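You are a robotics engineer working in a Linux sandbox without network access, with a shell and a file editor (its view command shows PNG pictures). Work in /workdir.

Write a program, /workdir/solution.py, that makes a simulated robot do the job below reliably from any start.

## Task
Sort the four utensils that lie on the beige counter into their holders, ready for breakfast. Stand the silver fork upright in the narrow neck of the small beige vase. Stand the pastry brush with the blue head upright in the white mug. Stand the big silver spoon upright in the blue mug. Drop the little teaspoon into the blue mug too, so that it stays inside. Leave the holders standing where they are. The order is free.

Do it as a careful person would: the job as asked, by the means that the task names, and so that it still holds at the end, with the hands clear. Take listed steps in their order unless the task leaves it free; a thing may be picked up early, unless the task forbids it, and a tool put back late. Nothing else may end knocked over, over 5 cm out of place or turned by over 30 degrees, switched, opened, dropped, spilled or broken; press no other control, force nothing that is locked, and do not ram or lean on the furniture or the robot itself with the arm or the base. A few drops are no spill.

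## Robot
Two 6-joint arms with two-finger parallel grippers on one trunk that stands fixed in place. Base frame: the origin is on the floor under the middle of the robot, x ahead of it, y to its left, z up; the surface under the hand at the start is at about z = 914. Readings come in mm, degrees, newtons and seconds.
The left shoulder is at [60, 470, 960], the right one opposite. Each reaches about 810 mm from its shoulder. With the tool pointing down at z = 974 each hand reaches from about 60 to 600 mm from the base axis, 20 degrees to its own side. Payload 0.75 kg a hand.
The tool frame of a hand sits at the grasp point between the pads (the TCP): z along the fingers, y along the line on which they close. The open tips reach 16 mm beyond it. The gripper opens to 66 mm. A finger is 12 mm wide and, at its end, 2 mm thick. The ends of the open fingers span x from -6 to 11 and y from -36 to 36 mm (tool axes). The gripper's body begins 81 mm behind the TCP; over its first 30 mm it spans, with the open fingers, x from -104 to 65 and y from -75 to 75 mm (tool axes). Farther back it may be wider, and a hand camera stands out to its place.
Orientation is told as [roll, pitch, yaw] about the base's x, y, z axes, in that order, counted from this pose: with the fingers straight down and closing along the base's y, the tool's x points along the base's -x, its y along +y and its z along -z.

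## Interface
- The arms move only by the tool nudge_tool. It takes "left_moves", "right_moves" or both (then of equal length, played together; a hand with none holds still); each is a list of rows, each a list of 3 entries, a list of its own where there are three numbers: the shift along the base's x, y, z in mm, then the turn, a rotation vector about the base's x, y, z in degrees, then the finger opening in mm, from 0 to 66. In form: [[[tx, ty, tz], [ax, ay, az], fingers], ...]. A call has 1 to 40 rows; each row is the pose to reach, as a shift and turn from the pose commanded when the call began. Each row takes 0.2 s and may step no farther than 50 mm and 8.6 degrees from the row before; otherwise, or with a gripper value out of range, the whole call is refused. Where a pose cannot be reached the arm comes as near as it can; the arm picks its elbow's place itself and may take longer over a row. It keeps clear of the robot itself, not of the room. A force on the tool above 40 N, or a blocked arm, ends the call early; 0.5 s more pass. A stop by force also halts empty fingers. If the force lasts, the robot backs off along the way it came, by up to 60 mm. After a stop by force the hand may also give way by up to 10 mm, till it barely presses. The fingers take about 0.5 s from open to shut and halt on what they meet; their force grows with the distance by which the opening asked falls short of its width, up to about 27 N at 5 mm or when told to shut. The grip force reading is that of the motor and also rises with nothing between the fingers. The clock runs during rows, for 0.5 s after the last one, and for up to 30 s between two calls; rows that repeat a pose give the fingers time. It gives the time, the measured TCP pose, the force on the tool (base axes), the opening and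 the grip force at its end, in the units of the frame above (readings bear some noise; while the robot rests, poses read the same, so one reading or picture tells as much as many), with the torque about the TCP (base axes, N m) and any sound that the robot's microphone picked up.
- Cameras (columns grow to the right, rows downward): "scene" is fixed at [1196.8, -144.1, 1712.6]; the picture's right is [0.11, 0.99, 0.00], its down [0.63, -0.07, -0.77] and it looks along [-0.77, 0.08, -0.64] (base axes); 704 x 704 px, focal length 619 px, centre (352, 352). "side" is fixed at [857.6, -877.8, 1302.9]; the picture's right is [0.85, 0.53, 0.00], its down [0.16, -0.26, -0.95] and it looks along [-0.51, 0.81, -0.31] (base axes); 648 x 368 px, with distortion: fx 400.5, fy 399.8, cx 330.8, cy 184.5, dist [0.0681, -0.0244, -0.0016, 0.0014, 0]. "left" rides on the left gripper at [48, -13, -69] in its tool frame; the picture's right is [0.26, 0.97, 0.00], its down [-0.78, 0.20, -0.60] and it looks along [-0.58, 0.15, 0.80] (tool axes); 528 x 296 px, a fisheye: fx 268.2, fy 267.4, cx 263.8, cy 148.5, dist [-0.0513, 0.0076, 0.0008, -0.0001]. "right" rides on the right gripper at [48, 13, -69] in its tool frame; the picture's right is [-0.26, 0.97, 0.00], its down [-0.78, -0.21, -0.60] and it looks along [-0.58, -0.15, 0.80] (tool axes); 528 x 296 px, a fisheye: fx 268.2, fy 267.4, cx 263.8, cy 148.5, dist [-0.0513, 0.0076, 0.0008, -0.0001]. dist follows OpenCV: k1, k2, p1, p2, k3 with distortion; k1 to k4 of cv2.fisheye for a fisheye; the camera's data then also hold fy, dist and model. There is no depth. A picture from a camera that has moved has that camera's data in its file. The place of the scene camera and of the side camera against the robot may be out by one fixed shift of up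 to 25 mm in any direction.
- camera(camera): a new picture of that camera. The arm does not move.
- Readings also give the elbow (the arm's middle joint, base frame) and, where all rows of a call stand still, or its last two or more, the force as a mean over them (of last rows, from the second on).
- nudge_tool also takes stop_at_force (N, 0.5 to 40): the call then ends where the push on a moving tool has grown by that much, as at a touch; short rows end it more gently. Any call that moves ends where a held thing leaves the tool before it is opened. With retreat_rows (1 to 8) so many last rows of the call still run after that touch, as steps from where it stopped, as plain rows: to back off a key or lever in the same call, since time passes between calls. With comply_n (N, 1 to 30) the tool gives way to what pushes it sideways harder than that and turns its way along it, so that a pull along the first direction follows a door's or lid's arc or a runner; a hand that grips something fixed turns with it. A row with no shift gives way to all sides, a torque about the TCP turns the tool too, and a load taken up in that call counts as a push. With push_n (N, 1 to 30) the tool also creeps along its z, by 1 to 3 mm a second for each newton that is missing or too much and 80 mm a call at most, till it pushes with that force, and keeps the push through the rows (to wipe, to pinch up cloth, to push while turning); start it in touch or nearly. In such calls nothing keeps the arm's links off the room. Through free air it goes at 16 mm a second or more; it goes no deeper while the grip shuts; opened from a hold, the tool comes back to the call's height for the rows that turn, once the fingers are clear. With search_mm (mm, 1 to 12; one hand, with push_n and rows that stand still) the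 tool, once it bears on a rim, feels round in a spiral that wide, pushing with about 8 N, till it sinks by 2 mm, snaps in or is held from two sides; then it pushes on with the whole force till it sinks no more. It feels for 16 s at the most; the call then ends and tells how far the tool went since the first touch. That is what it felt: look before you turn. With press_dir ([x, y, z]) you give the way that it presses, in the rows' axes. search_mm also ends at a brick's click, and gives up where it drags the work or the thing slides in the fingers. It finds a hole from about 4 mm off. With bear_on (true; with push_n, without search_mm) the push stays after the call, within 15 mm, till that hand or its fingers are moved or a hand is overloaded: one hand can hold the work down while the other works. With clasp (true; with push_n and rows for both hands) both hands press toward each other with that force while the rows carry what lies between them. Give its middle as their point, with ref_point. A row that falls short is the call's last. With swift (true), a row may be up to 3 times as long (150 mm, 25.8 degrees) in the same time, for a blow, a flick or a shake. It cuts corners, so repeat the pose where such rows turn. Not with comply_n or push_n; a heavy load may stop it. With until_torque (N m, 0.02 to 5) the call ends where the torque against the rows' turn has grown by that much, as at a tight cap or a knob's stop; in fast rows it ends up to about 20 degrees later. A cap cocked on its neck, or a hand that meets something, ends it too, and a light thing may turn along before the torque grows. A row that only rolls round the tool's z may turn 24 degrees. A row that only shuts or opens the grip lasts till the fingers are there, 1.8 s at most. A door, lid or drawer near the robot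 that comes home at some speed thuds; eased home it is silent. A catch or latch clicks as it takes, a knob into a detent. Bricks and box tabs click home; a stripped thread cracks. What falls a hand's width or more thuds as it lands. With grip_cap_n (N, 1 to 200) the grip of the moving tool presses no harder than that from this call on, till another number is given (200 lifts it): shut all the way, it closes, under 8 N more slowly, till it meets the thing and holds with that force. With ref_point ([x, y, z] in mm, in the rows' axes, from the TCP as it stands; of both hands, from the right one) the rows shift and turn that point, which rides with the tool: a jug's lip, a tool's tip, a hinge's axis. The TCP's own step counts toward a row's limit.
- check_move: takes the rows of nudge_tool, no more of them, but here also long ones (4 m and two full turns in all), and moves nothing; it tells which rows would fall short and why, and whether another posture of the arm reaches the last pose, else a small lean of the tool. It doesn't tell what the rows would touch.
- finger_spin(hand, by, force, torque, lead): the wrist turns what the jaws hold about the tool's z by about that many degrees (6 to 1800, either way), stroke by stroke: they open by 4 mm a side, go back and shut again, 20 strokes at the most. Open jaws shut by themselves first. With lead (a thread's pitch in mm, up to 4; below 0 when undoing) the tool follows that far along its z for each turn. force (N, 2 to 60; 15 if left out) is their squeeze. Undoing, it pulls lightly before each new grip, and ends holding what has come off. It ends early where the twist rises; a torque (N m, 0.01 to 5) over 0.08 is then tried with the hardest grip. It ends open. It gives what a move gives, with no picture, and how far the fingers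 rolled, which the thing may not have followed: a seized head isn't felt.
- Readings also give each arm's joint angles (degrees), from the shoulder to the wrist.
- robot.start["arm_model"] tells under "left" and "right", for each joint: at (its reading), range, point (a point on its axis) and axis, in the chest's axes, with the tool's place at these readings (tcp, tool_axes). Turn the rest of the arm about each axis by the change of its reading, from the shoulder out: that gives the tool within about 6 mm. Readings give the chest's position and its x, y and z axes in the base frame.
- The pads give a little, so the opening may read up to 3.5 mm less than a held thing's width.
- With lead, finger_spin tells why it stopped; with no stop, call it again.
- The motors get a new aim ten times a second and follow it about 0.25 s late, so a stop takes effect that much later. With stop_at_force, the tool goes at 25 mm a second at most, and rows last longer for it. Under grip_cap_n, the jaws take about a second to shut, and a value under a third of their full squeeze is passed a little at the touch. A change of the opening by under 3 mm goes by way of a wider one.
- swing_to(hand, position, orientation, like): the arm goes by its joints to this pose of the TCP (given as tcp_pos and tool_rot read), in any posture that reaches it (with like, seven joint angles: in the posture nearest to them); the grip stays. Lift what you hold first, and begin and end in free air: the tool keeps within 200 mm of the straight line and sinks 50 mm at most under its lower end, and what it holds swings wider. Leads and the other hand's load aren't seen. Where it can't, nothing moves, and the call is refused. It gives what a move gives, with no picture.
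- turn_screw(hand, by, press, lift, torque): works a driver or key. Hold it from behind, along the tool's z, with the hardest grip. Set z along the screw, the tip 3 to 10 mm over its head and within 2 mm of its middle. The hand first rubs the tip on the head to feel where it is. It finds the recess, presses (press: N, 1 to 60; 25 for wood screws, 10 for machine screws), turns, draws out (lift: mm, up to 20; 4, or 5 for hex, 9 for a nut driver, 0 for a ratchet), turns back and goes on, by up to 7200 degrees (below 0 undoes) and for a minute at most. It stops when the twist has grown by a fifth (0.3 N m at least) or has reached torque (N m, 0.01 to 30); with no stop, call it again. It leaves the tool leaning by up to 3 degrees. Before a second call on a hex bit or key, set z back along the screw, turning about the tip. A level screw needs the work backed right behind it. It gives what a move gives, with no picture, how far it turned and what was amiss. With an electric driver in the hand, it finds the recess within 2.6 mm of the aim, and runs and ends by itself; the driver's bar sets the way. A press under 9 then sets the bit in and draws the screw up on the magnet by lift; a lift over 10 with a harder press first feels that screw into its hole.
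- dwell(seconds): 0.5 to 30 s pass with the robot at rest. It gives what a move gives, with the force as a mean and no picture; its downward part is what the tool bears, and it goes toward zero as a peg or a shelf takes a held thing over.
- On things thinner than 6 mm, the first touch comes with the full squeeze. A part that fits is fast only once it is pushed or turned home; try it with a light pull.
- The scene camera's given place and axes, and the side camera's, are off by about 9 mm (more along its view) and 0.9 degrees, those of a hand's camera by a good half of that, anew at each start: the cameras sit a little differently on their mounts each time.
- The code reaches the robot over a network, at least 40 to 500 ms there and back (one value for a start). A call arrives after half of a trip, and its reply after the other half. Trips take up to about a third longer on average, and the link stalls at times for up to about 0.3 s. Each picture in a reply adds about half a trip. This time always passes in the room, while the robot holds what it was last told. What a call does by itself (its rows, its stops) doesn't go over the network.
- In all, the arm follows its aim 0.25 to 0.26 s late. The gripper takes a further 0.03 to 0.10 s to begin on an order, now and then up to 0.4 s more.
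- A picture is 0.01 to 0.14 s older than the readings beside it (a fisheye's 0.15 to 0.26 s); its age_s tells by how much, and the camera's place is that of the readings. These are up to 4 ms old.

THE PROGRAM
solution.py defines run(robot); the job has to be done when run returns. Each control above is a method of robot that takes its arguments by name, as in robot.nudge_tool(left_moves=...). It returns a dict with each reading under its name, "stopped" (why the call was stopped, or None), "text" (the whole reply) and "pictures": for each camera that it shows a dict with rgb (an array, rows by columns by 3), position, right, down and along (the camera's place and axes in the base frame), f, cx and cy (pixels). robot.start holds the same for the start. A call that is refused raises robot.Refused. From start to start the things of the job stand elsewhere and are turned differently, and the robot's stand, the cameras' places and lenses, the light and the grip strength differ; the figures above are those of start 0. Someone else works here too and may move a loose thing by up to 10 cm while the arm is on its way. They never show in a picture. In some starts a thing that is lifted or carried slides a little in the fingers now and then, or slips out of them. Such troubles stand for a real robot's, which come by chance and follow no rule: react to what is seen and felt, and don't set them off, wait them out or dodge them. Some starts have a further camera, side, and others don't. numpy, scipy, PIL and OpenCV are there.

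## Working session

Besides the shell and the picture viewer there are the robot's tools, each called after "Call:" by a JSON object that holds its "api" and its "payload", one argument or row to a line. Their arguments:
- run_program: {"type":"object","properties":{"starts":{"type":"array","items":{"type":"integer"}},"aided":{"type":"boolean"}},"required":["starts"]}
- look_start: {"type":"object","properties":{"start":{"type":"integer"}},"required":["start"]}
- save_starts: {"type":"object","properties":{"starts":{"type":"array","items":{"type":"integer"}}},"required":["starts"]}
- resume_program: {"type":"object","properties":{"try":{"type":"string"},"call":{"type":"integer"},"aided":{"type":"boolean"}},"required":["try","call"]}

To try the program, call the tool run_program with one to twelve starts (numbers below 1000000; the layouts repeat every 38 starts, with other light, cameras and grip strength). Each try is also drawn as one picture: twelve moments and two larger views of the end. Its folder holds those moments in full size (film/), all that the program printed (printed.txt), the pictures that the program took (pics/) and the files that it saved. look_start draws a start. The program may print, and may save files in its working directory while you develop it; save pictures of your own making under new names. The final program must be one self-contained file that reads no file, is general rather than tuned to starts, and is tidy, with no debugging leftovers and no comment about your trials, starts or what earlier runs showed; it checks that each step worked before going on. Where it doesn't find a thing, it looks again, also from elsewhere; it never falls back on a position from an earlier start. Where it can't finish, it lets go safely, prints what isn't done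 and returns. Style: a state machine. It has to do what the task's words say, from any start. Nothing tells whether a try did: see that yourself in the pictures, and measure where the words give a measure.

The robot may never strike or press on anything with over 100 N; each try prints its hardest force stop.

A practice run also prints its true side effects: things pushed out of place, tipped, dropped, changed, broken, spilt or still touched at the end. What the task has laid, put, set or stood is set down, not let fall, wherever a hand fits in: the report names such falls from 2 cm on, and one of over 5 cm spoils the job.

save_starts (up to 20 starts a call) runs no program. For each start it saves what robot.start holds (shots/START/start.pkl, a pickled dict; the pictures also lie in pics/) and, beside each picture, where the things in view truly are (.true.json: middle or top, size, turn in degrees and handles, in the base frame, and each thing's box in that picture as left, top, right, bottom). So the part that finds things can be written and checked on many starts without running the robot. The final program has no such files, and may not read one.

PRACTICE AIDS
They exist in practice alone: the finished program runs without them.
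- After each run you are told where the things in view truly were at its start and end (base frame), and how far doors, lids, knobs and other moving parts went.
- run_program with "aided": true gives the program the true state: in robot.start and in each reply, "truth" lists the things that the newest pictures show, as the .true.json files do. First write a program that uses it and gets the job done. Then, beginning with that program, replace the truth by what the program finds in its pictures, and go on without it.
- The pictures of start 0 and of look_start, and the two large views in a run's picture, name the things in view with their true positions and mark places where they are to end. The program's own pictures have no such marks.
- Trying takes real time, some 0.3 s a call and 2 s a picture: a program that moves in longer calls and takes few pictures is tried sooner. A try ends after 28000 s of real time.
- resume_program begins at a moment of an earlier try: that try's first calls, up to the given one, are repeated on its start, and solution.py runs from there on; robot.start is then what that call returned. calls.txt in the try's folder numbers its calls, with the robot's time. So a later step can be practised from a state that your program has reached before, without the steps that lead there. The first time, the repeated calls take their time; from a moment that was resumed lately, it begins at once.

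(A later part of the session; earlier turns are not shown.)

```bash
cd /workdir && ls && ls src dev tmp runs && wc -l src/* dev/* && cat build.sh
```

```text
build.sh
dev
pics
runs
shots
solution.py
src
start0
tmp
dev:
base.py
base2.py
debug.py
kin.py

runs:
002_start0
003_start0
003_start12
004_start0
004_start12
005_start0
005_start1
005_start12
005_start3

src:
a_geom.py
b_calib.py
c_shapes.py
d_sight.py
e_plan.py
f_body.py
g_job.py

tmp:
cal_0.pkl
cal_003_start0.pkl
cal_003_start12.pkl
cal_004_start0.pkl
cal_004_start12.pkl
cal_1.pkl
cal_10.pkl
cal_11.pkl
cal_12.pkl
cal_13.pkl
cal_14.pkl
cal_15.pkl
cal_16.pkl
cal_17.pkl
cal_18.pkl
cal_19.pkl
cal_2.pkl
cal_3.pkl
cal_4.pkl
cal_5.pkl
cal_6.pkl
cal_7.pkl
cal_8.pkl
cal_9.pkl
collect.py
det_0.png
det_003_start0.png
det_003_start12.png
det_1.png
det_10.png
det_11.png
det_12.png
det_13.png
det_14.png
det_15.png
det_16.png
det_17.png
det_18.png
det_19.png
det_2.png
det_3.png
det_4.png
det_5.png
det_6.png
det_7.png
det_8.png
det_9.png
edg_0.png
edg_003_start0.png
edg_003_start12.png
edg_1.png
edg_10.png
edg_11.png
edg_12.png
edg_13.png
edg_14.png
edg_15.png
edg_16.png
edg_17.png
edg_18.png
edg_19.png
edg_2.png
edg_3.png
edg_4.png
edg_5.png
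edg_6.png
edg_7.png
edg_8.png
edg_9.png
fake.py
fit2.py
fitm.py
free_003_start0.pkl
free_003_start12.pkl
fric.pkl
fric.py
fric2.py
lib.py
m.png
m1.png
m2.png
mont.py
moves.py
o1.txt
o2.txt
ov.py
pics.py
reg_003_start0.pkl
reg_003_start12.pkl
show.sh
t1.py
t10.py
t11.py
t12.py
t2.py
t20.py
t3.py
t4.py
t5.py
t6.py
t7.py
t8.py
t9.py
tex.py
ties_003_start0.pkl
ties_003_start12.pkl
trace.py
  246 src/a_geom.py
  130 src/b_calib.py
  136 src/c_shapes.py
  323 src/d_sight.py
  284 src/e_plan.py
  171 src/f_body.py
  417 src/g_job.py
   27 dev/base.py
   46 dev/base2.py
   89 dev/debug.py
   61 dev/kin.py
 1930 total
#!/bin/bash
cd /workdir
cat src/[a-z]_*.py > solution.py
[ "$1" = final ] || cat dev/debug.py $1 >> solution.py
python -c "import ast;ast.parse(open('solution.py').read())" && wc -l solution.py
```

```bash
cd /workdir && cat src/a_*.py src/b_*.py src/c_*.py
```

```text
import itertools
from collections import Counter
from dataclasses import dataclass, field, replace

import cv2
import numpy as np
from scipy.optimize import least_squares
from scipy.sparse.csgraph import dijkstra
from scipy.spatial.distance import cdist
from scipy.spatial.transform import Rotation

# Lengths are in mm and angles in degrees, in the robot's base frame.
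COUNTER = 914.0
UP = np.array([0.0, 0.0, 1.0])
HANDS = ("left", "right")
OTHER = {"left": "right", "right": "left"}
SIDE = {"left": 1.0, "right": -1.0}


# ------------------------------------------------------------------ geometry

def sind(a):
    return np.sin(np.radians(a))


def cosd(a):
    return np.cos(np.radians(a))


def norm(v):
    return np.linalg.norm(v, axis=-1)


def unit(v):
    v = np.asarray(v, float)
    return v / (norm(v)[..., None] + 1e-12)


def wrap(a):
    return (a + 180.0) % 360.0 - 180.0


def heading(a):
    """Level unit vector(s) at the angle a from the base's x."""
    a = np.asarray(a, float)
    return np.stack([cosd(a), sind(a), np.zeros_like(a)], -1)


def bearing(v):
    return np.degrees(np.arctan2(v[..., 1], v[..., 0]))


def about(axis, a):
    """Rotation matrix (or a stack of them) about the axis 0, 1 or 2."""
    a = np.asarray(a, float)
    i, j = (axis + 1) % 3, (axis + 2) % 3
    m = np.zeros(a.shape + (3, 3))
    m[..., axis, axis] = 1.0
    m[..., i, i] = m[..., j, j] = cosd(a)
    m[..., j, i] = sind(a)
    m[..., i, j] = -sind(a)
    return m


def choices(*options):
    """All combinations, one row for each kind of option."""
    return np.array(list(itertools.product(*options)), float).T


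def turn(vector):
    return Rotation.from_rotvec(vector, degrees=True).as_matrix()


def turn_vector(matrix):
    return Rotation.from_matrix(matrix).as_rotvec(degrees=True)


def frame(z, x_hint):
    """Axes (as columns) with the given z, and x as near to the hint as can be."""
    z = unit(z)
    y = unit(np.cross(z, x_hint))
    return np.stack([np.cross(y, z), y, np.broadcast_to(z, y.shape)], -1)


class Pose:
    """A place p and axes R, or stacks of them."""

    def __init__(self, p, R):
        self.p, self.R = np.asarray(p, float), np.asarray(R, float)

    def __matmul__(self, other):
        return Pose(self.p + (self.R @ other.p[..., None])[..., 0], self.R @ other.R)

    def __getitem__(self, index):
        return Pose(self.p[index], self.R[index])

    def inverse(self):
        back = np.swapaxes(self.R, -1, -2)
        return Pose(-(back @ self.p[..., None])[..., 0], back)

    def apply(self, points):
        return np.asarray(points, float) @ np.swapaxes(self.R, -1, -2) + self.p[..., None, :]

    def point(self, local):
        return self.p + self.R @ np.asarray(local, float)

    def shifted(self, shift):
        return Pose(self.p + shift, self.R)

    def adjusted(self, change):
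        """Shifted by change[:3] and turned about its own place by change[3:]."""
        return Pose(self.p + change[:3], turn(change[3:]) @ self.R)


# ---------------------------------------------------------------- kinematics

TOOL_DOWN = np.diag([-1.0, 1.0, -1.0])
TOOL_IN_LINK = np.array([[0.0, 0.0, 1.0], [0.0, 1.0, 0.0], [-1.0, 0.0, 0.0]])
UPPER_ARM = np.array([60.0, 0.0, 300.0])
FOREARM = 300.0
WRIST_TO_TCP = 200.0
SHOULDER = {hand: np.array([60.0, 470.0 * SIDE[hand], 960.0]) for hand in HANDS}


def arm_joints(hand, q):
    """Elbow, wrist and the forearm's axes for joint angles q (waist first)."""
    waist = about(2, q[..., 0])
    elbow = SHOULDER[hand] + waist @ about(1, q[..., 1]) @ UPPER_ARM
    forearm = waist @ about(1, q[..., 1] + q[..., 2] - 90.0)
    return elbow, elbow + FOREARM * forearm[..., 0], forearm


def forward(hand, q):
    _, wrist, forearm = arm_joints(hand, q)
    R = forearm @ about(0, q[..., 3]) @ about(1, q[..., 4]) @ about(0, q[..., 5]) @ TOOL_IN_LINK
    return Pose(wrist + WRIST_TO_TCP * R[..., 2], R)


def inverse(hand, pose):
    """Joint angles with the wrist bent the positive way; out of reach, the arm is straight."""
    w = pose.p - WRIST_TO_TCP * pose.R[..., 2] - SHOULDER[hand]
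    upper, span = norm(UPPER_ARM), norm(w)
    crank = np.degrees(np.arctan2(UPPER_ARM[0], UPPER_ARM[2]))

    def corner(a, b, opposite):
        return np.degrees(np.arccos(np.clip((a * a + b * b - opposite ** 2) / (2 * a * b), -1, 1)))

    waist = bearing(w)
    shoulder = np.degrees(np.arctan2(norm(w[..., :2]), w[..., 2])) - corner(upper, span, FOREARM) - crank
    elbow = 180.0 - corner(upper, FOREARM, span) + crank
    forearm = about(2, waist) @ about(1, shoulder + elbow - 90.0)
    W = np.swapaxes(forearm, -1, -2) @ pose.R @ TOOL_IN_LINK.T
    wrist = np.degrees([np.arctan2(W[..., 1, 0], -W[..., 2, 0]),
                        np.arccos(np.clip(W[..., 0, 0], -1, 1)),
                        np.arctan2(W[..., 0, 1], W[..., 0, 2])])
    return np.stack([waist, shoulder, elbow, *wrist], -1)


def read_pose(reply, hand):
    R = Rotation.from_euler("xyz", reply[f"{hand}_tool_rot"], degrees=True).as_matrix()
    return Pose(reply[f"{hand}_tcp_pos"], R @ TOOL_DOWN)


# ------------------------------------------------------------------- cameras

class View:
    """One picture with the lens and the pose of its camera."""

    def __init__(self, name, picture):
        self.name = name
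        self.rgb = np.ascontiguousarray(picture["rgb"])
        axes = np.column_stack([picture["right"], picture["down"], picture["along"]])
        self.stated = Pose(picture["position"], Rotation.from_matrix(axes).as_matrix())
        self.pose = self.stated
        self.focal = np.array([picture["f"], picture.get("fy", picture["f"])], float)
        self.centre = np.array([picture["cx"], picture["cy"]], float) - 0.5
        self.fisheye = picture["dist"] if picture.get("model") == "fisheye" else None
        self.joints = None
        self.robot = np.zeros((0, 4))
        self.cache = {}

    def stretch(self, angle):
        return np.polyval([*self.fisheye[::-1], 1.0], angle * angle)

    def project(self, points, pose=None):
        pose = pose or self.pose
        v = (np.asarray(points, float) - pose.p) @ pose.R
        if self.fisheye is None:
            flat = v[..., :2] / np.maximum(v[..., 2:], 1e-3)
        else:
            radius = np.hypot(v[..., 0], v[..., 1]) + 1e-9
            angle = np.arctan2(radius, v[..., 2])
            flat = v[..., :2] * (angle * self.stretch(np.minimum(angle, 1.5)) / radius)[..., None]
        return flat * self.focal + self.centre

    def rays(self, pixels):
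        """Unit rays in the camera's own axes."""
        flat = (np.asarray(pixels, float) - self.centre) / self.focal
        if self.fisheye is None:
            return unit(np.concatenate([flat, np.ones_like(flat[..., :1])], -1))
        angle = radius = norm(flat)[..., None] + 1e-9
        for _ in range(8):
            angle = radius / self.stretch(angle)
        return np.concatenate([flat * np.sin(angle) / radius, np.cos(angle)], -1)

    def pixel_size(self, points):
        return norm(points - self.pose.p) / self.focal[0]


def hit_level(pose, rays, height=COUNTER):
    d = rays @ pose.R.T
    return pose.p + d * ((height - pose.p[2]) / np.minimum(d[..., 2:], -1e-3))


def sample(image, pixels, how=cv2.INTER_LINEAR):
    """Image values at pixel places of any shape; zero outside the picture."""
    flat = np.clip(pixels.reshape(-1, 2), -1e4, 1e4).astype(np.float32)
    count = len(flat)
    flat = np.resize(flat, (-(-count // 512), 512, 2))
    values = cv2.remap(image, flat, None, how)
    return values.reshape((-1,) + image.shape[2:])[:count].reshape(pixels.shape[:-1] + image.shape[2:])


def blur(image, sigma):
    return cv2.GaussianBlur(image, (0, 0), sigma)


def grow(mask, radius):
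    disc = cv2.getStructuringElement(cv2.MORPH_ELLIPSE, (2 * radius + 1,) * 2)
    return cv2.dilate(mask.astype(np.uint8), disc) > 0


class Chart:
    """A level grid over the counter, on which pictures are laid out as if seen from above."""

    def __init__(self, step, low=(220.0, -780.0), high=(940.0, 780.0)):
        self.step, self.low = step, np.array(low, float)
        axes = [np.arange(a, b, step) for a, b in zip(low, high)]
        self.xy = np.stack(np.meshgrid(*axes, indexing="ij"), -1)
        self.shape = self.xy.shape[:2]

    def points(self, height=COUNTER):
        return np.concatenate([self.xy, np.full(self.shape + (1,), height)], -1)

    def at(self, image, xy):
        return sample(image, ((xy[..., :2] - self.low) / self.step)[..., ::-1])


# --------------------------------------------------------------- calibration

SPECKLE_CHART = Chart(1.25)
PATCH = 20
SCENE_DOUBT = [20.0, 20.0, 20.0, 1.0, 1.0, 1.0]
JOINT_DOUBT = [1.5, 0.5, 0.5, 4.0, 3.0, 4.0]
MOUNT_DOUBT = [5.0, 5.0, 5.0, 0.5, 0.5, 0.5]


def speckle(view, pose):
    """The counter's fine grain as the view shows it from above, and where it shows it."""
    rgb = view.rgb.astype(np.float32)
    light = rgb.mean(2)
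    plain = (light > 0.55 * np.percentile(light, 80)) & (rgb.min(2) < 250) & (rgb[..., 2] > 0.45 * rgb[..., 0])
    plain = ~grow(~np.pad(plain, 1), 2)[1:-1, 1:-1]
    points = SPECKLE_CHART.points()
    pixels = view.project(points, pose)
    smear = norm(points - pose.p) ** 2 / abs(pose.p[2] - COUNTER) / view.focal[0]
    mask = (sample(plain.astype(np.uint8), pixels, cv2.INTER_NEAREST) * (smear < 3.5)).astype(np.float32)
    grey = sample(np.log(rgb + 8) @ np.float32([0.2, 0.35, 0.45]), pixels, cv2.INTER_CUBIC)

    def smooth(image, sigma):
        return blur(image * mask, sigma) / (blur(mask, sigma) + 1e-4)

    grain = smooth(grey, 0.9) - smooth(grey, 3.0)
    grain /= np.sqrt(smooth(grain * grain, 8.0)) + 1e-3
    return np.clip(grain, -2.5, 2.5) * mask, mask


def match_patches(seen, reference, reach):
    """Where patches of one grain map lie in another: two arrays of counter places."""
    (grain, mask), (known, known_mask) = seen, reference
    cover = cv2.blur(mask * known_mask, (2 * PATCH, 2 * PATCH))
    pairs = []
    for i, j in itertools.product(*(range(PATCH, n - PATCH, 24) for n in grain.shape)):
        if cover[i, j] < 0.6:
            continue
        top, left = max(0, i - PATCH - reach), max(0, j - PATCH - reach)
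        fit = cv2.matchTemplate(known[top:i + PATCH + reach, left:j + PATCH + reach],
                                grain[i - PATCH:i + PATCH, j - PATCH:j + PATCH], cv2.TM_CCORR)
        a, b = np.unravel_index(fit.argmax(), fit.shape)
        if 0 < a < fit.shape[0] - 1 and 0 < b < fit.shape[1] - 1 and fit[a, b] > 0.2 * 4 * PATCH ** 2:
            di, dj = ((lo - hi) / (2 * (lo - 2 * mid + hi) - 1e-6)
                      for lo, mid, hi in (fit[a - 1:a + 2, b], fit[a, b - 1:b + 2]))
            pairs.append([[i, j], [top + PATCH + a + di, left + PATCH + b + dj]])
    pairs = SPECKLE_CHART.low + SPECKLE_CHART.step * np.reshape(pairs, (-1, 2, 2))
    return pairs[:, 0], pairs[:, 1]


def on_counter(xy):
    return np.concatenate([xy, np.full(xy.shape[:-1] + (1,), COUNTER)], -1)


class Calibration:
    """Errors of the joints, of the hand cameras' mounts and of the scene camera's pose.

    They are fitted so that the counter's grain lies at the same places in all pictures.
    """

    def __init__(self, start):
        self.doubt = np.array(SCENE_DOUBT + 2 * (JOINT_DOUBT + MOUNT_DOUBT))
        self.errors = np.zeros(len(self.doubt))
        self.mount = {hand: read_pose(start, hand).inverse() @ View(hand, start["pictures"][hand]).stated
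                      for hand in HANDS}
        self.scene = self.reference = self.reference_pose = None
        self.ties = []

    def arm_errors(self, hand, errors=None):
        """The joints' offsets and the mount's error."""
        return (self.errors if errors is None else errors)[6:].reshape(2, 2, 6)[HANDS.index(hand)]

    def offsets(self, hand):
        return self.arm_errors(hand)[0]

    def camera_on_tool(self, hand, errors=None):
        return self.mount[hand].adjusted(self.arm_errors(hand, errors)[1])

    def camera_pose(self, view, errors=None):
        errors = self.errors if errors is None else errors
        if view.name not in HANDS:
            return view.stated.adjusted(errors[:6])
        q = view.joints + self.arm_errors(view.name, errors)[0]
        return forward(view.name, q) @ self.camera_on_tool(view.name, errors)

    def set_reference(self, scene):
        self.scene, self.reference_pose = scene, self.camera_pose(scene)
        self.reference = speckle(scene, self.reference_pose)

    def register(self, view, reaches):
        """Pairs of rays, of a hand's view and of the scene camera, that meet on the counter."""
        guess = pose = self.camera_pose(view)
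        for reach in reaches:
            here, there = match_patches(speckle(view, pose), self.reference, reach)
            if len(here) < 6:
                return None
            _, agree = cv2.estimateAffine2D(here.astype(np.float32), there.astype(np.float32),
                                            ransacReprojThreshold=3.0, maxIters=5000)
            agree = agree.ravel() > 0
            rays, there = unit(on_counter(here[agree]) - pose.p) @ pose.R, on_counter(there[agree])

            def misfit(change):
                miss = hit_level(guess.adjusted(change), rays) - there
                return np.r_[miss[:, :2].ravel(), change / [30, 30, 30, 5, 5, 5]]

            begin = np.r_[pose.p - guess.p, turn_vector(pose.R @ guess.R.T)]
            pose = guess.adjusted(least_squares(misfit, begin, loss="soft_l1").x)
        good = norm(hit_level(pose, rays) - there) < 1.5
        if good.sum() < 12:
            return None
        return rays[good], unit(there[good] - self.reference_pose.p) @ self.reference_pose.R

    def learn(self, view):
        """Take a hand camera's picture into the fit; False if it shows too little counter."""
        pairs = self.register(view, (48, 10, 4))
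        if pairs is None:
            return False
        keep = np.linspace(0, len(pairs[0]) - 1, min(len(pairs[0]), 30)).astype(int)
        self.ties.append((view, pairs[0][keep], pairs[1][keep]))

        def misfit(errors):
            scene = self.camera_pose(self.scene, errors)
            miss = np.concatenate([(hit_level(self.camera_pose(seen, errors), rays) - hit_level(scene, scene_rays))[:, :2]
                                   for seen, rays, scene_rays in self.ties]).ravel() / 1.5
            return np.r_[miss / (1 + (miss / 2) ** 2) ** 0.25, errors / self.doubt]

        self.errors = least_squares(misfit, self.errors, method="lm", x_scale=self.doubt, max_nfev=300).x
        self.set_reference(self.scene)
        return True


# -------------------------------------------------------------------- shapes

def ring(radius, height=0.0, count=24):
    return radius * heading(np.linspace(0, 360, count + 1)) + height * UP


def pieces(line, step):
    """Cuts a line of points into even pieces: their two ends, as an array (2, n, 3)."""
    run = np.r_[0, np.cumsum(norm(np.diff(line, axis=0)))]
    cuts = np.linspace(0, run[-1], max(2, round(run[-1] / step) + 1))
    points = np.stack([np.interp(cuts, run, line[:, k]) for k in range(3)], -1)
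    return np.stack([points[:-1], points[1:]])


class Holder:
    """A round thing that stands on the counter.

    Its rim has the radii `lips`, its profile lists (height, radius), and posts (radius, height) enclose it.
    Inside, it has a floor of some thickness and is at its narrowest `bore` in radius.
    """

    def __init__(self, height, lips, profile, posts, floor=0.0, bore=0.0):
        self.height, self.lips, self.posts, self.floor, self.bore = height, lips, posts, floor, bore
        self.profile = np.array(profile, float)
        self.radius = self.profile[:, 1].max()
        self.rim = np.concatenate([pieces(ring(radius, self.height, 48), 7.0) for radius in lips], 1)
        self.body = np.concatenate([ring(radius, height) for height, radius in profile])

    def outline(self, view, place):
        """Pieces of the rim and of the body's silhouette, about the foot's middle."""
        hull = cv2.convexHull(view.project(place + self.body).astype(np.float32), returnPoints=False).ravel()
        sides = pieces(self.body[np.r_[hull, hull[0]]], 7.0)
        return np.concatenate([self.rim, sides[:, sides[..., 2].max(0) < self.profile[-1, 0] - 1]], 1)


class Utensil:
    """A flat thing with its foot (the end that goes in first) at the origin, its length along x and its face toward z.

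    Its sections list (distance from the foot, half width, height of the middle when it lies face up).
    It is held at the distance `neck`. Its stances in the holder list (lean, roll, cost), see `leaning`.
    """

    def __init__(self, sections, thickness, neck, holder, stances):
        self.sections, self.thickness = np.array(sections, float), thickness
        self.neck, self.holder, self.stances = neck, holder, stances
        self.length = self.sections[-1, 0]
        s, width, height = self.sections.T
        edge = np.c_[s, width, height]
        self.edge = pieces(np.concatenate([edge, edge[::-1] * [1, -1, 1], edge[:1]]), 6.0)
        stations = np.linspace(5, self.length - 8, 14)
        self.balls = np.c_[self.spine(stations), np.clip(self.half_width(stations), 5, 16)]

    def spine(self, s):
        s = np.asarray(s, float)
        return np.stack([s, np.zeros_like(s), np.interp(s, self.sections[:, 0], self.sections[:, 2])], -1)

    def half_width(self, s):
        return np.interp(s, self.sections[:, 0], self.sections[:, 1])

    def outline(self, view, pose):
        """Pieces of the silhouette, in the utensil's own axes."""
        sight = (pose.point(self.spine(self.length / 2)) - view.pose.p) @ pose.R
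        lift = -np.sign(self.edge[..., 1:2].sum(0) * sight[1] * sight[2]) * self.thickness / 2
        return self.edge + lift * UP


SPOON = np.array([(0, 2.5, 1.5), (5, 5.5, 1.5), (25, 5, 1.8), (60, 4.2, 7), (100, 2.4, 15.5), (121, 2.5, 18),
                  (128, 4.7, 15.5), (134, 12, 14.5), (143, 17, 13.5), (157, 19.3, 13.5), (172, 16.5, 14),
                  (183, 11, 14.5), (189, 3.3, 14.5)])
FORK = np.array([(0, 3, 1.5), (5, 5.3, 1.5), (25, 5.3, 1.8), (60, 4, 6), (95, 2.4, 11.5), (112, 2.7, 12.5),
                 (123, 5.5, 11), (134, 10.5, 7.5), (147, 12.5, 3), (161, 12.5, 3), (178, 12, 10), (195, 11, 21)])
BRUSH = np.array([(0, 3, 4), (3, 7, 4), (9, 8.2, 4), (60, 7.3, 4.5), (90, 7.7, 4.5), (120, 9.5, 4.5), (147, 13, 5),
                  (147.1, 17, 5.5), (206, 17.5, 5.5)])
TEASPOON = 0.74 * ([189, 0, 0] + SPOON[::-1] * [-1, 1, 1])
UTENSILS = {
    "fork": Utensil(FORK, 2.5, 111.0, "vase", [(3, 180, 0)]),
    "brush": Utensil(BRUSH, 8.0, 118.0, "white mug", [(9, 0, 0), (9, 180, 0)]),
    "spoon": Utensil(SPOON, 2.5, 115.0, "blue mug", [(5, 180, 0)]),
    "teaspoon": Utensil(TEASPOON, 2.0, 103.0, "blue mug", [(13, roll, 0) for roll in (0, 90, 180, 270)]),
}
MUG = Holder(95.0, (34.5, 38.0), [(0, 34), (5, 37.5), (95, 38)], [(39, 95)], 6.0, 34.0)
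HANDLE = np.array([(46, 0, 80, 9), (62, 0, 75, 9), (70, 0, 58, 9), (66, 0, 40, 9), (50, 0, 24, 9)], float)
HOLDERS = {
    "timer": Holder(50.0, (30.0,), [(0, 27), (5, 30), (50, 30)], [(32, 63)]),
    "blue mug": MUG,
    "white mug": MUG,
    "vase": Holder(91.0, (17.0, 19.0), [(0, 20), (8, 26.5), (17, 30), (27, 31.3), (42, 28), (58, 22), (70, 16)],
                   [(31, 55), (20, 91)], 4.5, 14.5),
}


def leaning(name, place, stance, gap=0.0):
    """Poses of a utensil that stands on its holder's floor and leans on the rim, or nearly.

    A stance is (azimuth of the lean, lean, roll); at a roll of 0 the utensil's face is toward the rim.
    """
    shape = UTENSILS[name]
    holder, (azimuth, lean, roll) = HOLDERS[shape.holder], stance[:3]
    depth, foot = holder.height - holder.floor, shape.spine(0.0)
    line = cosd(lean)[..., None] * UP + sind(lean)[..., None] * heading(azimuth)
    R = frame(line, heading(azimuth)) @ about(2, roll) @ frame(shape.spine(depth) - foot, UP).T
    aside = np.minimum(holder.bore - shape.thickness / 2 - gap - depth * np.tan(np.radians(lean)),
                       holder.bore - shape.half_width(shape.length / 10))
    return Pose(place + holder.floor * UP + aside[..., None] * heading(azimuth) - R @ foot, R)


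# The robot as balls (x, y, z, radius) in the tool's axes; a finger's y counts from its pad.
FINGER = np.array([(0, 1, 12, 4)] + [(side * x, y, z, radius) for side in (-1, 1) for x, y, z, radius in
                                     [(4, 3, 2, 5), (8, 6, -12, 7), (12, 9, -30, 10), (17, 12, -55, 14)]], float)
PALM = np.array([(x, y, -93, 16) for x in (-9, 9) for y in range(-62, 63, 31)]
                + [(55, 0, -85, 21), (36, 0, -97, 14), (-100, 0, -118, 28), (-78, 0, -130, 28), (-45, 0, -125, 24),
                   (0, 0, -128, 38), (0, 0, -165, 42), (0, 0, -200, 42)], float)
LINK_STEPS = np.linspace(0.0, 0.85, 6)[:, None]


def hand_balls(opening):
    finger = FINGER + [0, opening / 2, 0, 0]
    return np.concatenate([finger, finger * [1, -1, 1, 1], PALM])


def placed(pose, balls):
    centres = pose.apply(balls[:, :3])
    return np.concatenate([centres, np.broadcast_to(balls[:, 3:], centres.shape[:-1] + (1,))], -1)


def arm_balls(hand, q):
    elbow, wrist, _ = arm_joints(hand, q)
    elbow, wrist = elbow[..., None, :], wrist[..., None, :]
    centres = np.concatenate([elbow + LINK_STEPS * (wrist - elbow), elbow + LINK_STEPS[1:] * (SHOULDER[hand] - elbow)], -2)
    return np.concatenate([centres, np.full(centres.shape[:-1] + (1,), 38.0)], -1)


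def robot_balls(hand, q, balls_on_tool):
    return np.concatenate([placed(forward(hand, q), balls_on_tool), arm_balls(hand, q)], -2)
```

```bash
cd /workdir && cat src/d_*.py
```

```text
# --------------------------------------------------------------------- sight

LIGHT_AND_TINT = np.float32([[0.33, -1.0], [0.34, 0.0], [0.33, 1.0]])
CHANCE = 0.15
STEPS = np.array(list(itertools.product(np.linspace(-1, 1, 5), repeat=3)))


def edge_field(rgb, sigma, mask=None):
    """Doubled direction of the picture's edges; about 1 long on a clear edge of any contrast."""
    layers = blur(np.log(rgb.astype(np.float32) + 25) @ LIGHT_AND_TINT, sigma)
    slope = cv2.Scharr(layers, -1, 1, 0) + 1j * cv2.Scharr(layers, -1, 0, 1)
    doubled, power = (slope ** 2).sum(2), (abs(slope) ** 2).sum(2)
    grain = np.median(power if mask is None else power[mask])
    doubled = doubled / (blur(power, 2.5 * sigma) + 6 * grain + 1e-6)
    return np.dstack([doubled.real, doubled.imag]).astype(np.float32)


def own_fingers(view):
    light = view.rgb.max(2)
    dark = (light < 0.45 * np.percentile(light, 90)) & (view.rgb[..., 2] < 1.35 * view.rgb[..., 0] + 8.0)
    dark = grow(~grow(~dark, 4), 4)
    _, parts = cv2.connectedComponents(dark.astype(np.uint8))
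    return grow(np.isin(parts, parts[-1]) & dark, 4)


def cover(view, solids):
    """How far each pixel sees before the robot or one of the convex solids is in the way."""
    if "cover" not in view.cache:
        depth = np.full(view.rgb.shape[:2], 1e4, np.float32)
        far = norm(view.robot[:, :3] - view.pose.p)
        for k in np.argsort(-far):
            if (view.robot[k, :3] - view.pose.p) @ view.pose.R[:, 2] > 0.3 * far[k]:
                radius = (view.robot[k, 3] + 3) / far[k] * view.focal[0] + 2
                cv2.circle(depth, view.project(view.robot[k, :3]).astype(int).tolist(), int(radius),
                           float(far[k] - view.robot[k, 3] / 2), -1)
        if view.name in HANDS:
            depth[own_fingers(view)] = 0
        depth[:3] = depth[-3:] = depth[:, :3] = depth[:, -3:] = 0
        view.cache["cover"] = depth
    depth = view.cache["cover"].copy()
    for solid in solids:
        if ((solid - view.pose.p) @ view.pose.R[:, 2]).min() > 0:
            patch = np.zeros(depth.shape, np.uint8)
            cv2.fillConvexPoly(patch, cv2.convexHull(view.project(solid).round().astype(np.int32)), 1)
            patch = grow(patch, 2)
            depth[patch] = np.minimum(depth[patch], norm(solid.mean(0) - view.pose.p))
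    return depth


def is_blue(rgb):
    return rgb[..., 2] > 1.15 * rgb[..., 0] + 4.0


def is_red(rgb):
    return (rgb[..., 0] > 1.7 * rgb[..., 1]) & (rgb[..., 2] > 0.6 * rgb[..., 1])


@dataclass
class Sighting:
    pose: Pose
    quality: float
    seen: float


class Evidence:
    """What some views tell about a thing that is near the given pose.

    If the thing may be in a holder, `mouth` gives the middle and the radius of that holder's opening.
    """

    def __init__(self, views, outline, pose, solids, mouth=None):
        self.parts, self.mouth = [], mouth
        for view in views:
            ends, depth = outline(view, pose), cover(view, solids)
            middles = pose.apply(ends.mean(0))
            far = norm(middles - view.pose.p)
            if (sample(depth, view.project(middles), cv2.INTER_NEAREST) > far).mean() > 0.1:
                self.parts.append((view, ends, depth, far))

    def through_mouth(self, view, points):
        """Whether the points are above the rim, or seen through the opening."""
        middle, radius = self.mouth
        depth, sight = middle[2] - points[..., 2:], view.pose.p - points
        crossing = points + sight * depth / np.maximum(sight[..., 2:], 1.0)
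        return (depth[..., 0] < 0) | ((norm(crossing - middle) < radius) & (depth[..., 0] < 2 * radius))

    def measure(self, poses, slack):
        """For each pose: how well edges run along its outline, and how much of that is in sight."""
        agreement = seen = np.zeros(len(poses.p))
        for view, ends, depth, far in self.parts:
            pixel = far.mean() / view.focal[0]
            sigma = max(0.7, round(slack / pixel * 2) / 2)
            if sigma not in view.cache:
                view.cache[sigma] = edge_field(view.rgb, sigma)
            first, last = view.project(poses.apply(ends[0])), view.project(poses.apply(ends[1]))
            u, v = np.moveaxis(unit(last - first), -1, 0)
            edges = sample(view.cache[sigma], (first + last) / 2)
            along = np.tanh(edges[..., 0] * (v * v - u * u) - edges[..., 1] * 2 * u * v)
            shown = (sample(depth, (first + last) / 2, cv2.INTER_NEAREST) > far) * 1.5 / (0.3 + pixel)
            if self.mouth:
                shown *= self.through_mouth(view, poses.apply(ends.mean(0)))
            agreement, seen = agreement + (along * shown).mean(1), seen + shown.mean(1)
        return agreement, seen

    def best(self, pose_of, trials, slack, count=1):
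        agreement, seen = self.measure(pose_of(trials), slack)
        return trials[np.argsort(CHANCE * seen - agreement)[:count]]

    def climb(self, pose_of, start, spans):
        """Refines up to three parameters and tells what is then seen."""
        steps = np.unique(STEPS[:, :len(spans)], axis=0) * spans
        for scale, slack in ((1.0, 2.5), (0.5, 1.5), (0.25, 1.0), (0.1, 1.0)):
            start = self.best(pose_of, start + scale * steps, slack)[0]
        agreement, seen = self.measure(pose_of(start[None]), 1.0)
        return Sighting(pose_of(start), agreement[0] / (seen[0] + 0.1), seen[0])

    def search(self, pose_of, trials, spans, expected):
        """Refines what is expected and the most promising of many trials; those must be clearly better to win."""
        found = [self.climb(pose_of, start, spans) for start in (expected, *self.best(pose_of, trials, 2.5, 4))]
        weights = np.array([(one.quality - CHANCE) * one.seen for one in found])
        return found[weights.argmax() if weights.max() > 1.25 * weights[0] + 0.08 else 0]

    def share(self, test, points):
        """The part of these points' sightings whose colour passes the test; a middling one if they are hidden."""
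        passed, seen = 0.1, 0.3
        for view, _, depth, _ in self.parts:
            pixels = view.project(points(view))
            shown = sample(depth, pixels, cv2.INTER_NEAREST) > norm(points(view) - view.pose.p)
            passed, seen = passed + (shown & test(sample(view.rgb, pixels))).sum(), seen + shown.sum()
        return passed / seen


def from_above(views, chart, height, solids, feature):
    """A feature of all views, laid together on a level plane; steep and near views count most."""
    points = chart.points(COUNTER + height)
    total, weights = np.zeros((2,) + chart.shape + (1,), np.float32)
    for view in views:
        pixels, far = view.project(points), norm(points - view.pose.p)
        shown = sample(cover(view, solids), pixels, cv2.INTER_NEAREST) > far
        if shown.sum() > 200:
            steep = (view.pose.p[2] - points[..., 2]) / far
            weight = (shown * steep ** 2 / (0.5 + far / view.focal[0]))[..., None].astype(np.float32)
            total, weights = total + weight * feature(view, pixels, shown), weights + weight
    return total / (weights + 0.03)


def level_edges(view, pixels, shown):
    return np.tanh(edge_field(sample(view.rgb, pixels), 0.8, shown))


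def level_stains(view, pixels, shown):
    """How much darker or greyer than the counter around it each place is."""
    rgb = sample(blur(view.rgb, 0.8), pixels)
    usual = np.median(rgb[shown], axis=0).astype(np.uint8)
    around = cv2.medianBlur(np.where(shown[..., None], rgb, usual), 31)
    light, tint = np.moveaxis(np.log((rgb + 25.0) / (around + 25.0)) @ LIGHT_AND_TINT, -1, 0)
    return np.clip(np.maximum(-2.5 * light, 0) + np.maximum(3 * tint, -tint) - 0.15, 0, 1)[..., None].astype(np.float32)


def rim_kernel(shape, step):
    size = int(max(shape.lips) / step) + 4
    x, y = np.mgrid[-size:size + 1, -size:size + 1] * step + 1e-6
    band = sum(np.exp(-((np.hypot(x, y) - radius) / 2.0) ** 2) for radius in shape.lips) / (x * x + y * y)
    return np.dstack([band * (y * y - x * x), band * 2 * x * y]).astype(np.float32)


def stain_kernel(shape, step, yaw):
    size = int(shape.length / 2 / step) + 7
    x, y = np.mgrid[-size:size + 1, -size:size + 1] * step
    s, aside = x * cosd(yaw) + y * sind(yaw) + shape.length / 2, abs(y * cosd(yaw) - x * sind(yaw))
    outside = np.maximum(aside - shape.half_width(s), abs(s - shape.length / 2) - shape.length / 2)
    weight = 1 / (5 + shape.half_width(s))
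    inner, margin = np.clip(1 - outside / 3, 0, 1) * weight, ((outside > 6) & (outside < 18)) * weight
    return (inner / inner.sum() - margin / margin.sum())[..., None].astype(np.float32)


def likely_places(image, chart, kernels, count):
    """The (x, y, yaw) at which the kernels, given by their yaw, answer best."""
    yaws, places = np.array(list(kernels)), []
    scores = np.array([sum(cv2.filter2D(image[..., k], -1, kernel[..., k], borderType=cv2.BORDER_CONSTANT)
                           for k in range(kernel.shape[2])) for kernel in kernels.values()])
    for _ in range(count):
        k, i, j = np.unravel_index(scores.argmax(), scores.shape)
        places.append(np.array([*chart.xy[i, j], yaws[k]]))
        offset = chart.points(0.0) - [*chart.xy[i, j], 0.0]
        apart = (norm(offset) > 25) & ((norm(offset) > 100) | (norm(np.cross(offset, heading(yaws[k]))) > 15) | (len(yaws) == 1))
        scores[abs(wrap(yaws - yaws[k])) < 45] *= apart
    return places


def counter_edge(scene):
    """The x at which the counter begins."""
    chart = Chart(3.0, (150.0, -500.0), (700.0, 500.0))
    rgb = sample(scene.rgb, scene.project(chart.points())).astype(np.float32)
    usual = np.median(rgb[-60:][rgb[-60:].max(2) > 0], axis=0)
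    pale = (rgb > 0.62 * usual).all(2).mean(1)
    return chart.xy[3 + np.argmax(pale[6:] - pale[:-6]), 0, 0]


def upright_at(xy):
    return Pose(on_counter(xy), np.broadcast_to(np.eye(3), xy.shape[:-1] + (3, 3)))


def fit_holder(name, views, xy, solids):
    shape = HOLDERS[name]
    evidence = Evidence(views, lambda view, pose: shape.outline(view, pose.p), upright_at(xy), solids)
    found = evidence.climb(upright_at, xy, [6.0, 6.0])
    place = found.pose.p

    def wall(view):
        facing = heading(bearing(view.pose.p - place) + np.linspace(-50, 50, 5))
        return place + np.concatenate([shape.radius * facing + height * UP for height in (25, 45, 65)])

    if name == "timer":
        found.quality *= min(1.0, 2 * evidence.share(is_red, lambda view: place + ring(20, 58, 8)))
    else:
        blue = min(1.0, 3 * evidence.share(is_blue, wall))
        found.quality *= blue if name == "blue mug" else 1 - blue
    return found


def find_holder(name, views, chart, solids):
    shape = HOLDERS[name]
    edges = from_above(views, chart, shape.height, solids, level_edges)
    places = likely_places(edges, chart, {0: rim_kernel(shape, chart.step)}, 4)
    return max((fit_holder(name, views, place[:2], solids) for place in places), key=lambda found: found.quality)


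def find_handle(views, place, solids):
    """The direction in which a mug's handle points."""
    arcs = [HANDLE[:, :3] + [0, aside, 0] + out * unit(HANDLE[:, :3] - [40, 0, 52]) for aside, out in ((-6, 0), (6, 0), (0, -5), (0, 5))]
    ends = np.concatenate([pieces(arc, 8.0) for arc in arcs], 1)
    yaws = np.arange(0.0, 360.0, 4.0)
    whole = np.concatenate([ends @ about(2, yaw).T for yaw in (0, 90, 180, 270)], 1)
    evidence = Evidence(views, lambda view, pose: whole, upright_at(place[:2]), solids)
    evidence.parts = [(view, ends, depth, np.full(ends.shape[1], far.max())) for view, _, depth, far in evidence.parts]
    return evidence.best(lambda yaw: Pose(np.tile(place, (len(yaw), 1)), about(2, yaw)), yaws, 1.5)[0]


def lying_at(shape, face_down):
    """Poses of a utensil on the counter from (x, y, yaw) of its middle."""
    rest = Pose([-shape.length / 2, 0, 0], np.eye(3))
    if face_down:
        s, _, height = shape.sections.T
        slopes = np.linspace(-0.2, 0.2, 81)
        tops = (height - slopes[:, None] * (s - shape.length / 2)).max(1)
        slope = slopes[tops.argmin()]
        rest = Pose(rest.p + (tops.min() - slope * shape.length / 2 + shape.thickness / 2) * UP,
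                    about(1, -np.degrees(np.arctan(slope))) @ about(0, 180.0))
    return lambda place: Pose(on_counter(place[..., :2]), about(2, place[..., 2])) @ rest


def place_of(name, lying):
    return np.r_[lying.point([UTENSILS[name].length / 2, 0, 0])[:2], bearing(lying.R[:, 0])]


def fit_lying(name, views, place, solids, face_down=False):
    shape = UTENSILS[name]
    lying, axes = lying_at(shape, face_down), about(2, place[2])
    evidence = Evidence(views, shape.outline, lying(place), solids)
    found = evidence.climb(lambda change: lying(place + change @ axes.T), np.zeros(3), [12.0, 6.0, 4.0])
    head = found.pose.apply(shape.spine(shape.length * np.linspace(0.77, 0.95, 8)))
    blue = min(1.0, 2 * evidence.share(is_blue, lambda view: head))
    found.quality *= 0.5 + 0.5 * blue if name == "brush" else 1 - 0.3 * blue
    return found


def overlap(name, pose, other, other_pose):
    """Whether two utensils would lie along each other."""
    apart = cdist(pose.apply(UTENSILS[name].balls[:, :3]), other_pose.apply(UTENSILS[other].balls[:, :3]))
    return (apart.min(1) < 14).mean() > 0.35


def find_lying(names, views, chart, solids, known, sides):
    """The utensils' likeliest poses, apart from each other and from those known."""
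    stains, options = from_above(views, chart, 8.0, solids, level_stains), []
    for name in names:
        kernels = {yaw: stain_kernel(UTENSILS[name], chart.step, yaw) for yaw in range(0, 360, 6)}
        found = [max((fit_lying(name, views, place, solids, side) for side in sides), key=lambda one: one.quality)
                 for place in likely_places(stains, chart, kernels, 8)]
        options.append([(name, one) for one in found if not any(overlap(name, one.pose, *other) for other in known.items())]
                       + [(name, Sighting(Pose(len(options) * 1e3 * UP, np.eye(3)), 0.0, 0.0))])
    clashes = {(id(a), id(b)) for first, second in itertools.combinations(options, 2)
               for a, b in itertools.product(first, second) if overlap(a[0], a[1].pose, b[0], b[1].pose)}
    return dict(max(itertools.product(*options), key=lambda chosen: sum(one.quality for _, one in chosen)
                    - sum((id(a), id(b)) in clashes for a, b in itertools.combinations(chosen, 2))))


def mouth_of(name, place):
    holder = HOLDERS[UTENSILS[name].holder]
    return place + holder.height * UP, holder.lips[0] - 2


def fit_held(name, views, tool, held, place, solids):
    """The utensil's pose in the tool's axes, where it may have slid and swung between the pads."""
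    along = unit(held.R[:, 0] * [1, 0, 1])
    across = np.cross(along, [0.0, 1.0, 0.0])

    def in_plane(change):
        swing = Pose(np.zeros_like(change), about(1, change[..., 2]))
        return tool @ swing @ Pose(held.p + change[..., :1] * along + change[..., 1:2] * across, held.R)

    evidence = Evidence(views, UTENSILS[name].outline, tool @ held, solids, mouth_of(name, place))
    trials = choices(np.arange(-36, 37, 6), np.arange(-9, 10, 3), np.arange(-36, 37, 2)).T
    held = tool.inverse() @ evidence.search(in_plane, trials, [6.0, 3.0, 2.0], np.zeros(3)).pose

    def askew(change):
        skew = Rotation.from_rotvec(change[..., 1:2] * across + change[..., 2:] * held.R[:, 0], degrees=True)
        return tool @ Pose(change[..., :1] * [0.0, 1.0, 0.0], skew.as_matrix()) @ held

    found = evidence.climb(askew, np.zeros(3), [2.0, 2.0, 10.0])
    return replace(found, pose=tool.inverse() @ found.pose)


def fit_standing(name, views, place, solids, stance):
    """The pose of a utensil that stands in its holder, where it was left in the given stance."""
    shape, holder = UTENSILS[name], HOLDERS[UTENSILS[name].holder]
    evidence = Evidence(views, shape.outline, leaning(name, place, stance), solids, mouth_of(name, place))
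    most = np.degrees(np.arctan(2.4 * holder.bore / holder.height)) + 2
    trials = choices(np.arange(0, 360, 6), np.arange(2, most, 2), np.arange(0, 360, 45)).T
    return evidence.search(lambda trial: leaning(name, place, np.moveaxis(trial, -1, 0)), trials, [6.0, 2.0, 25.0], stance[:3])
```

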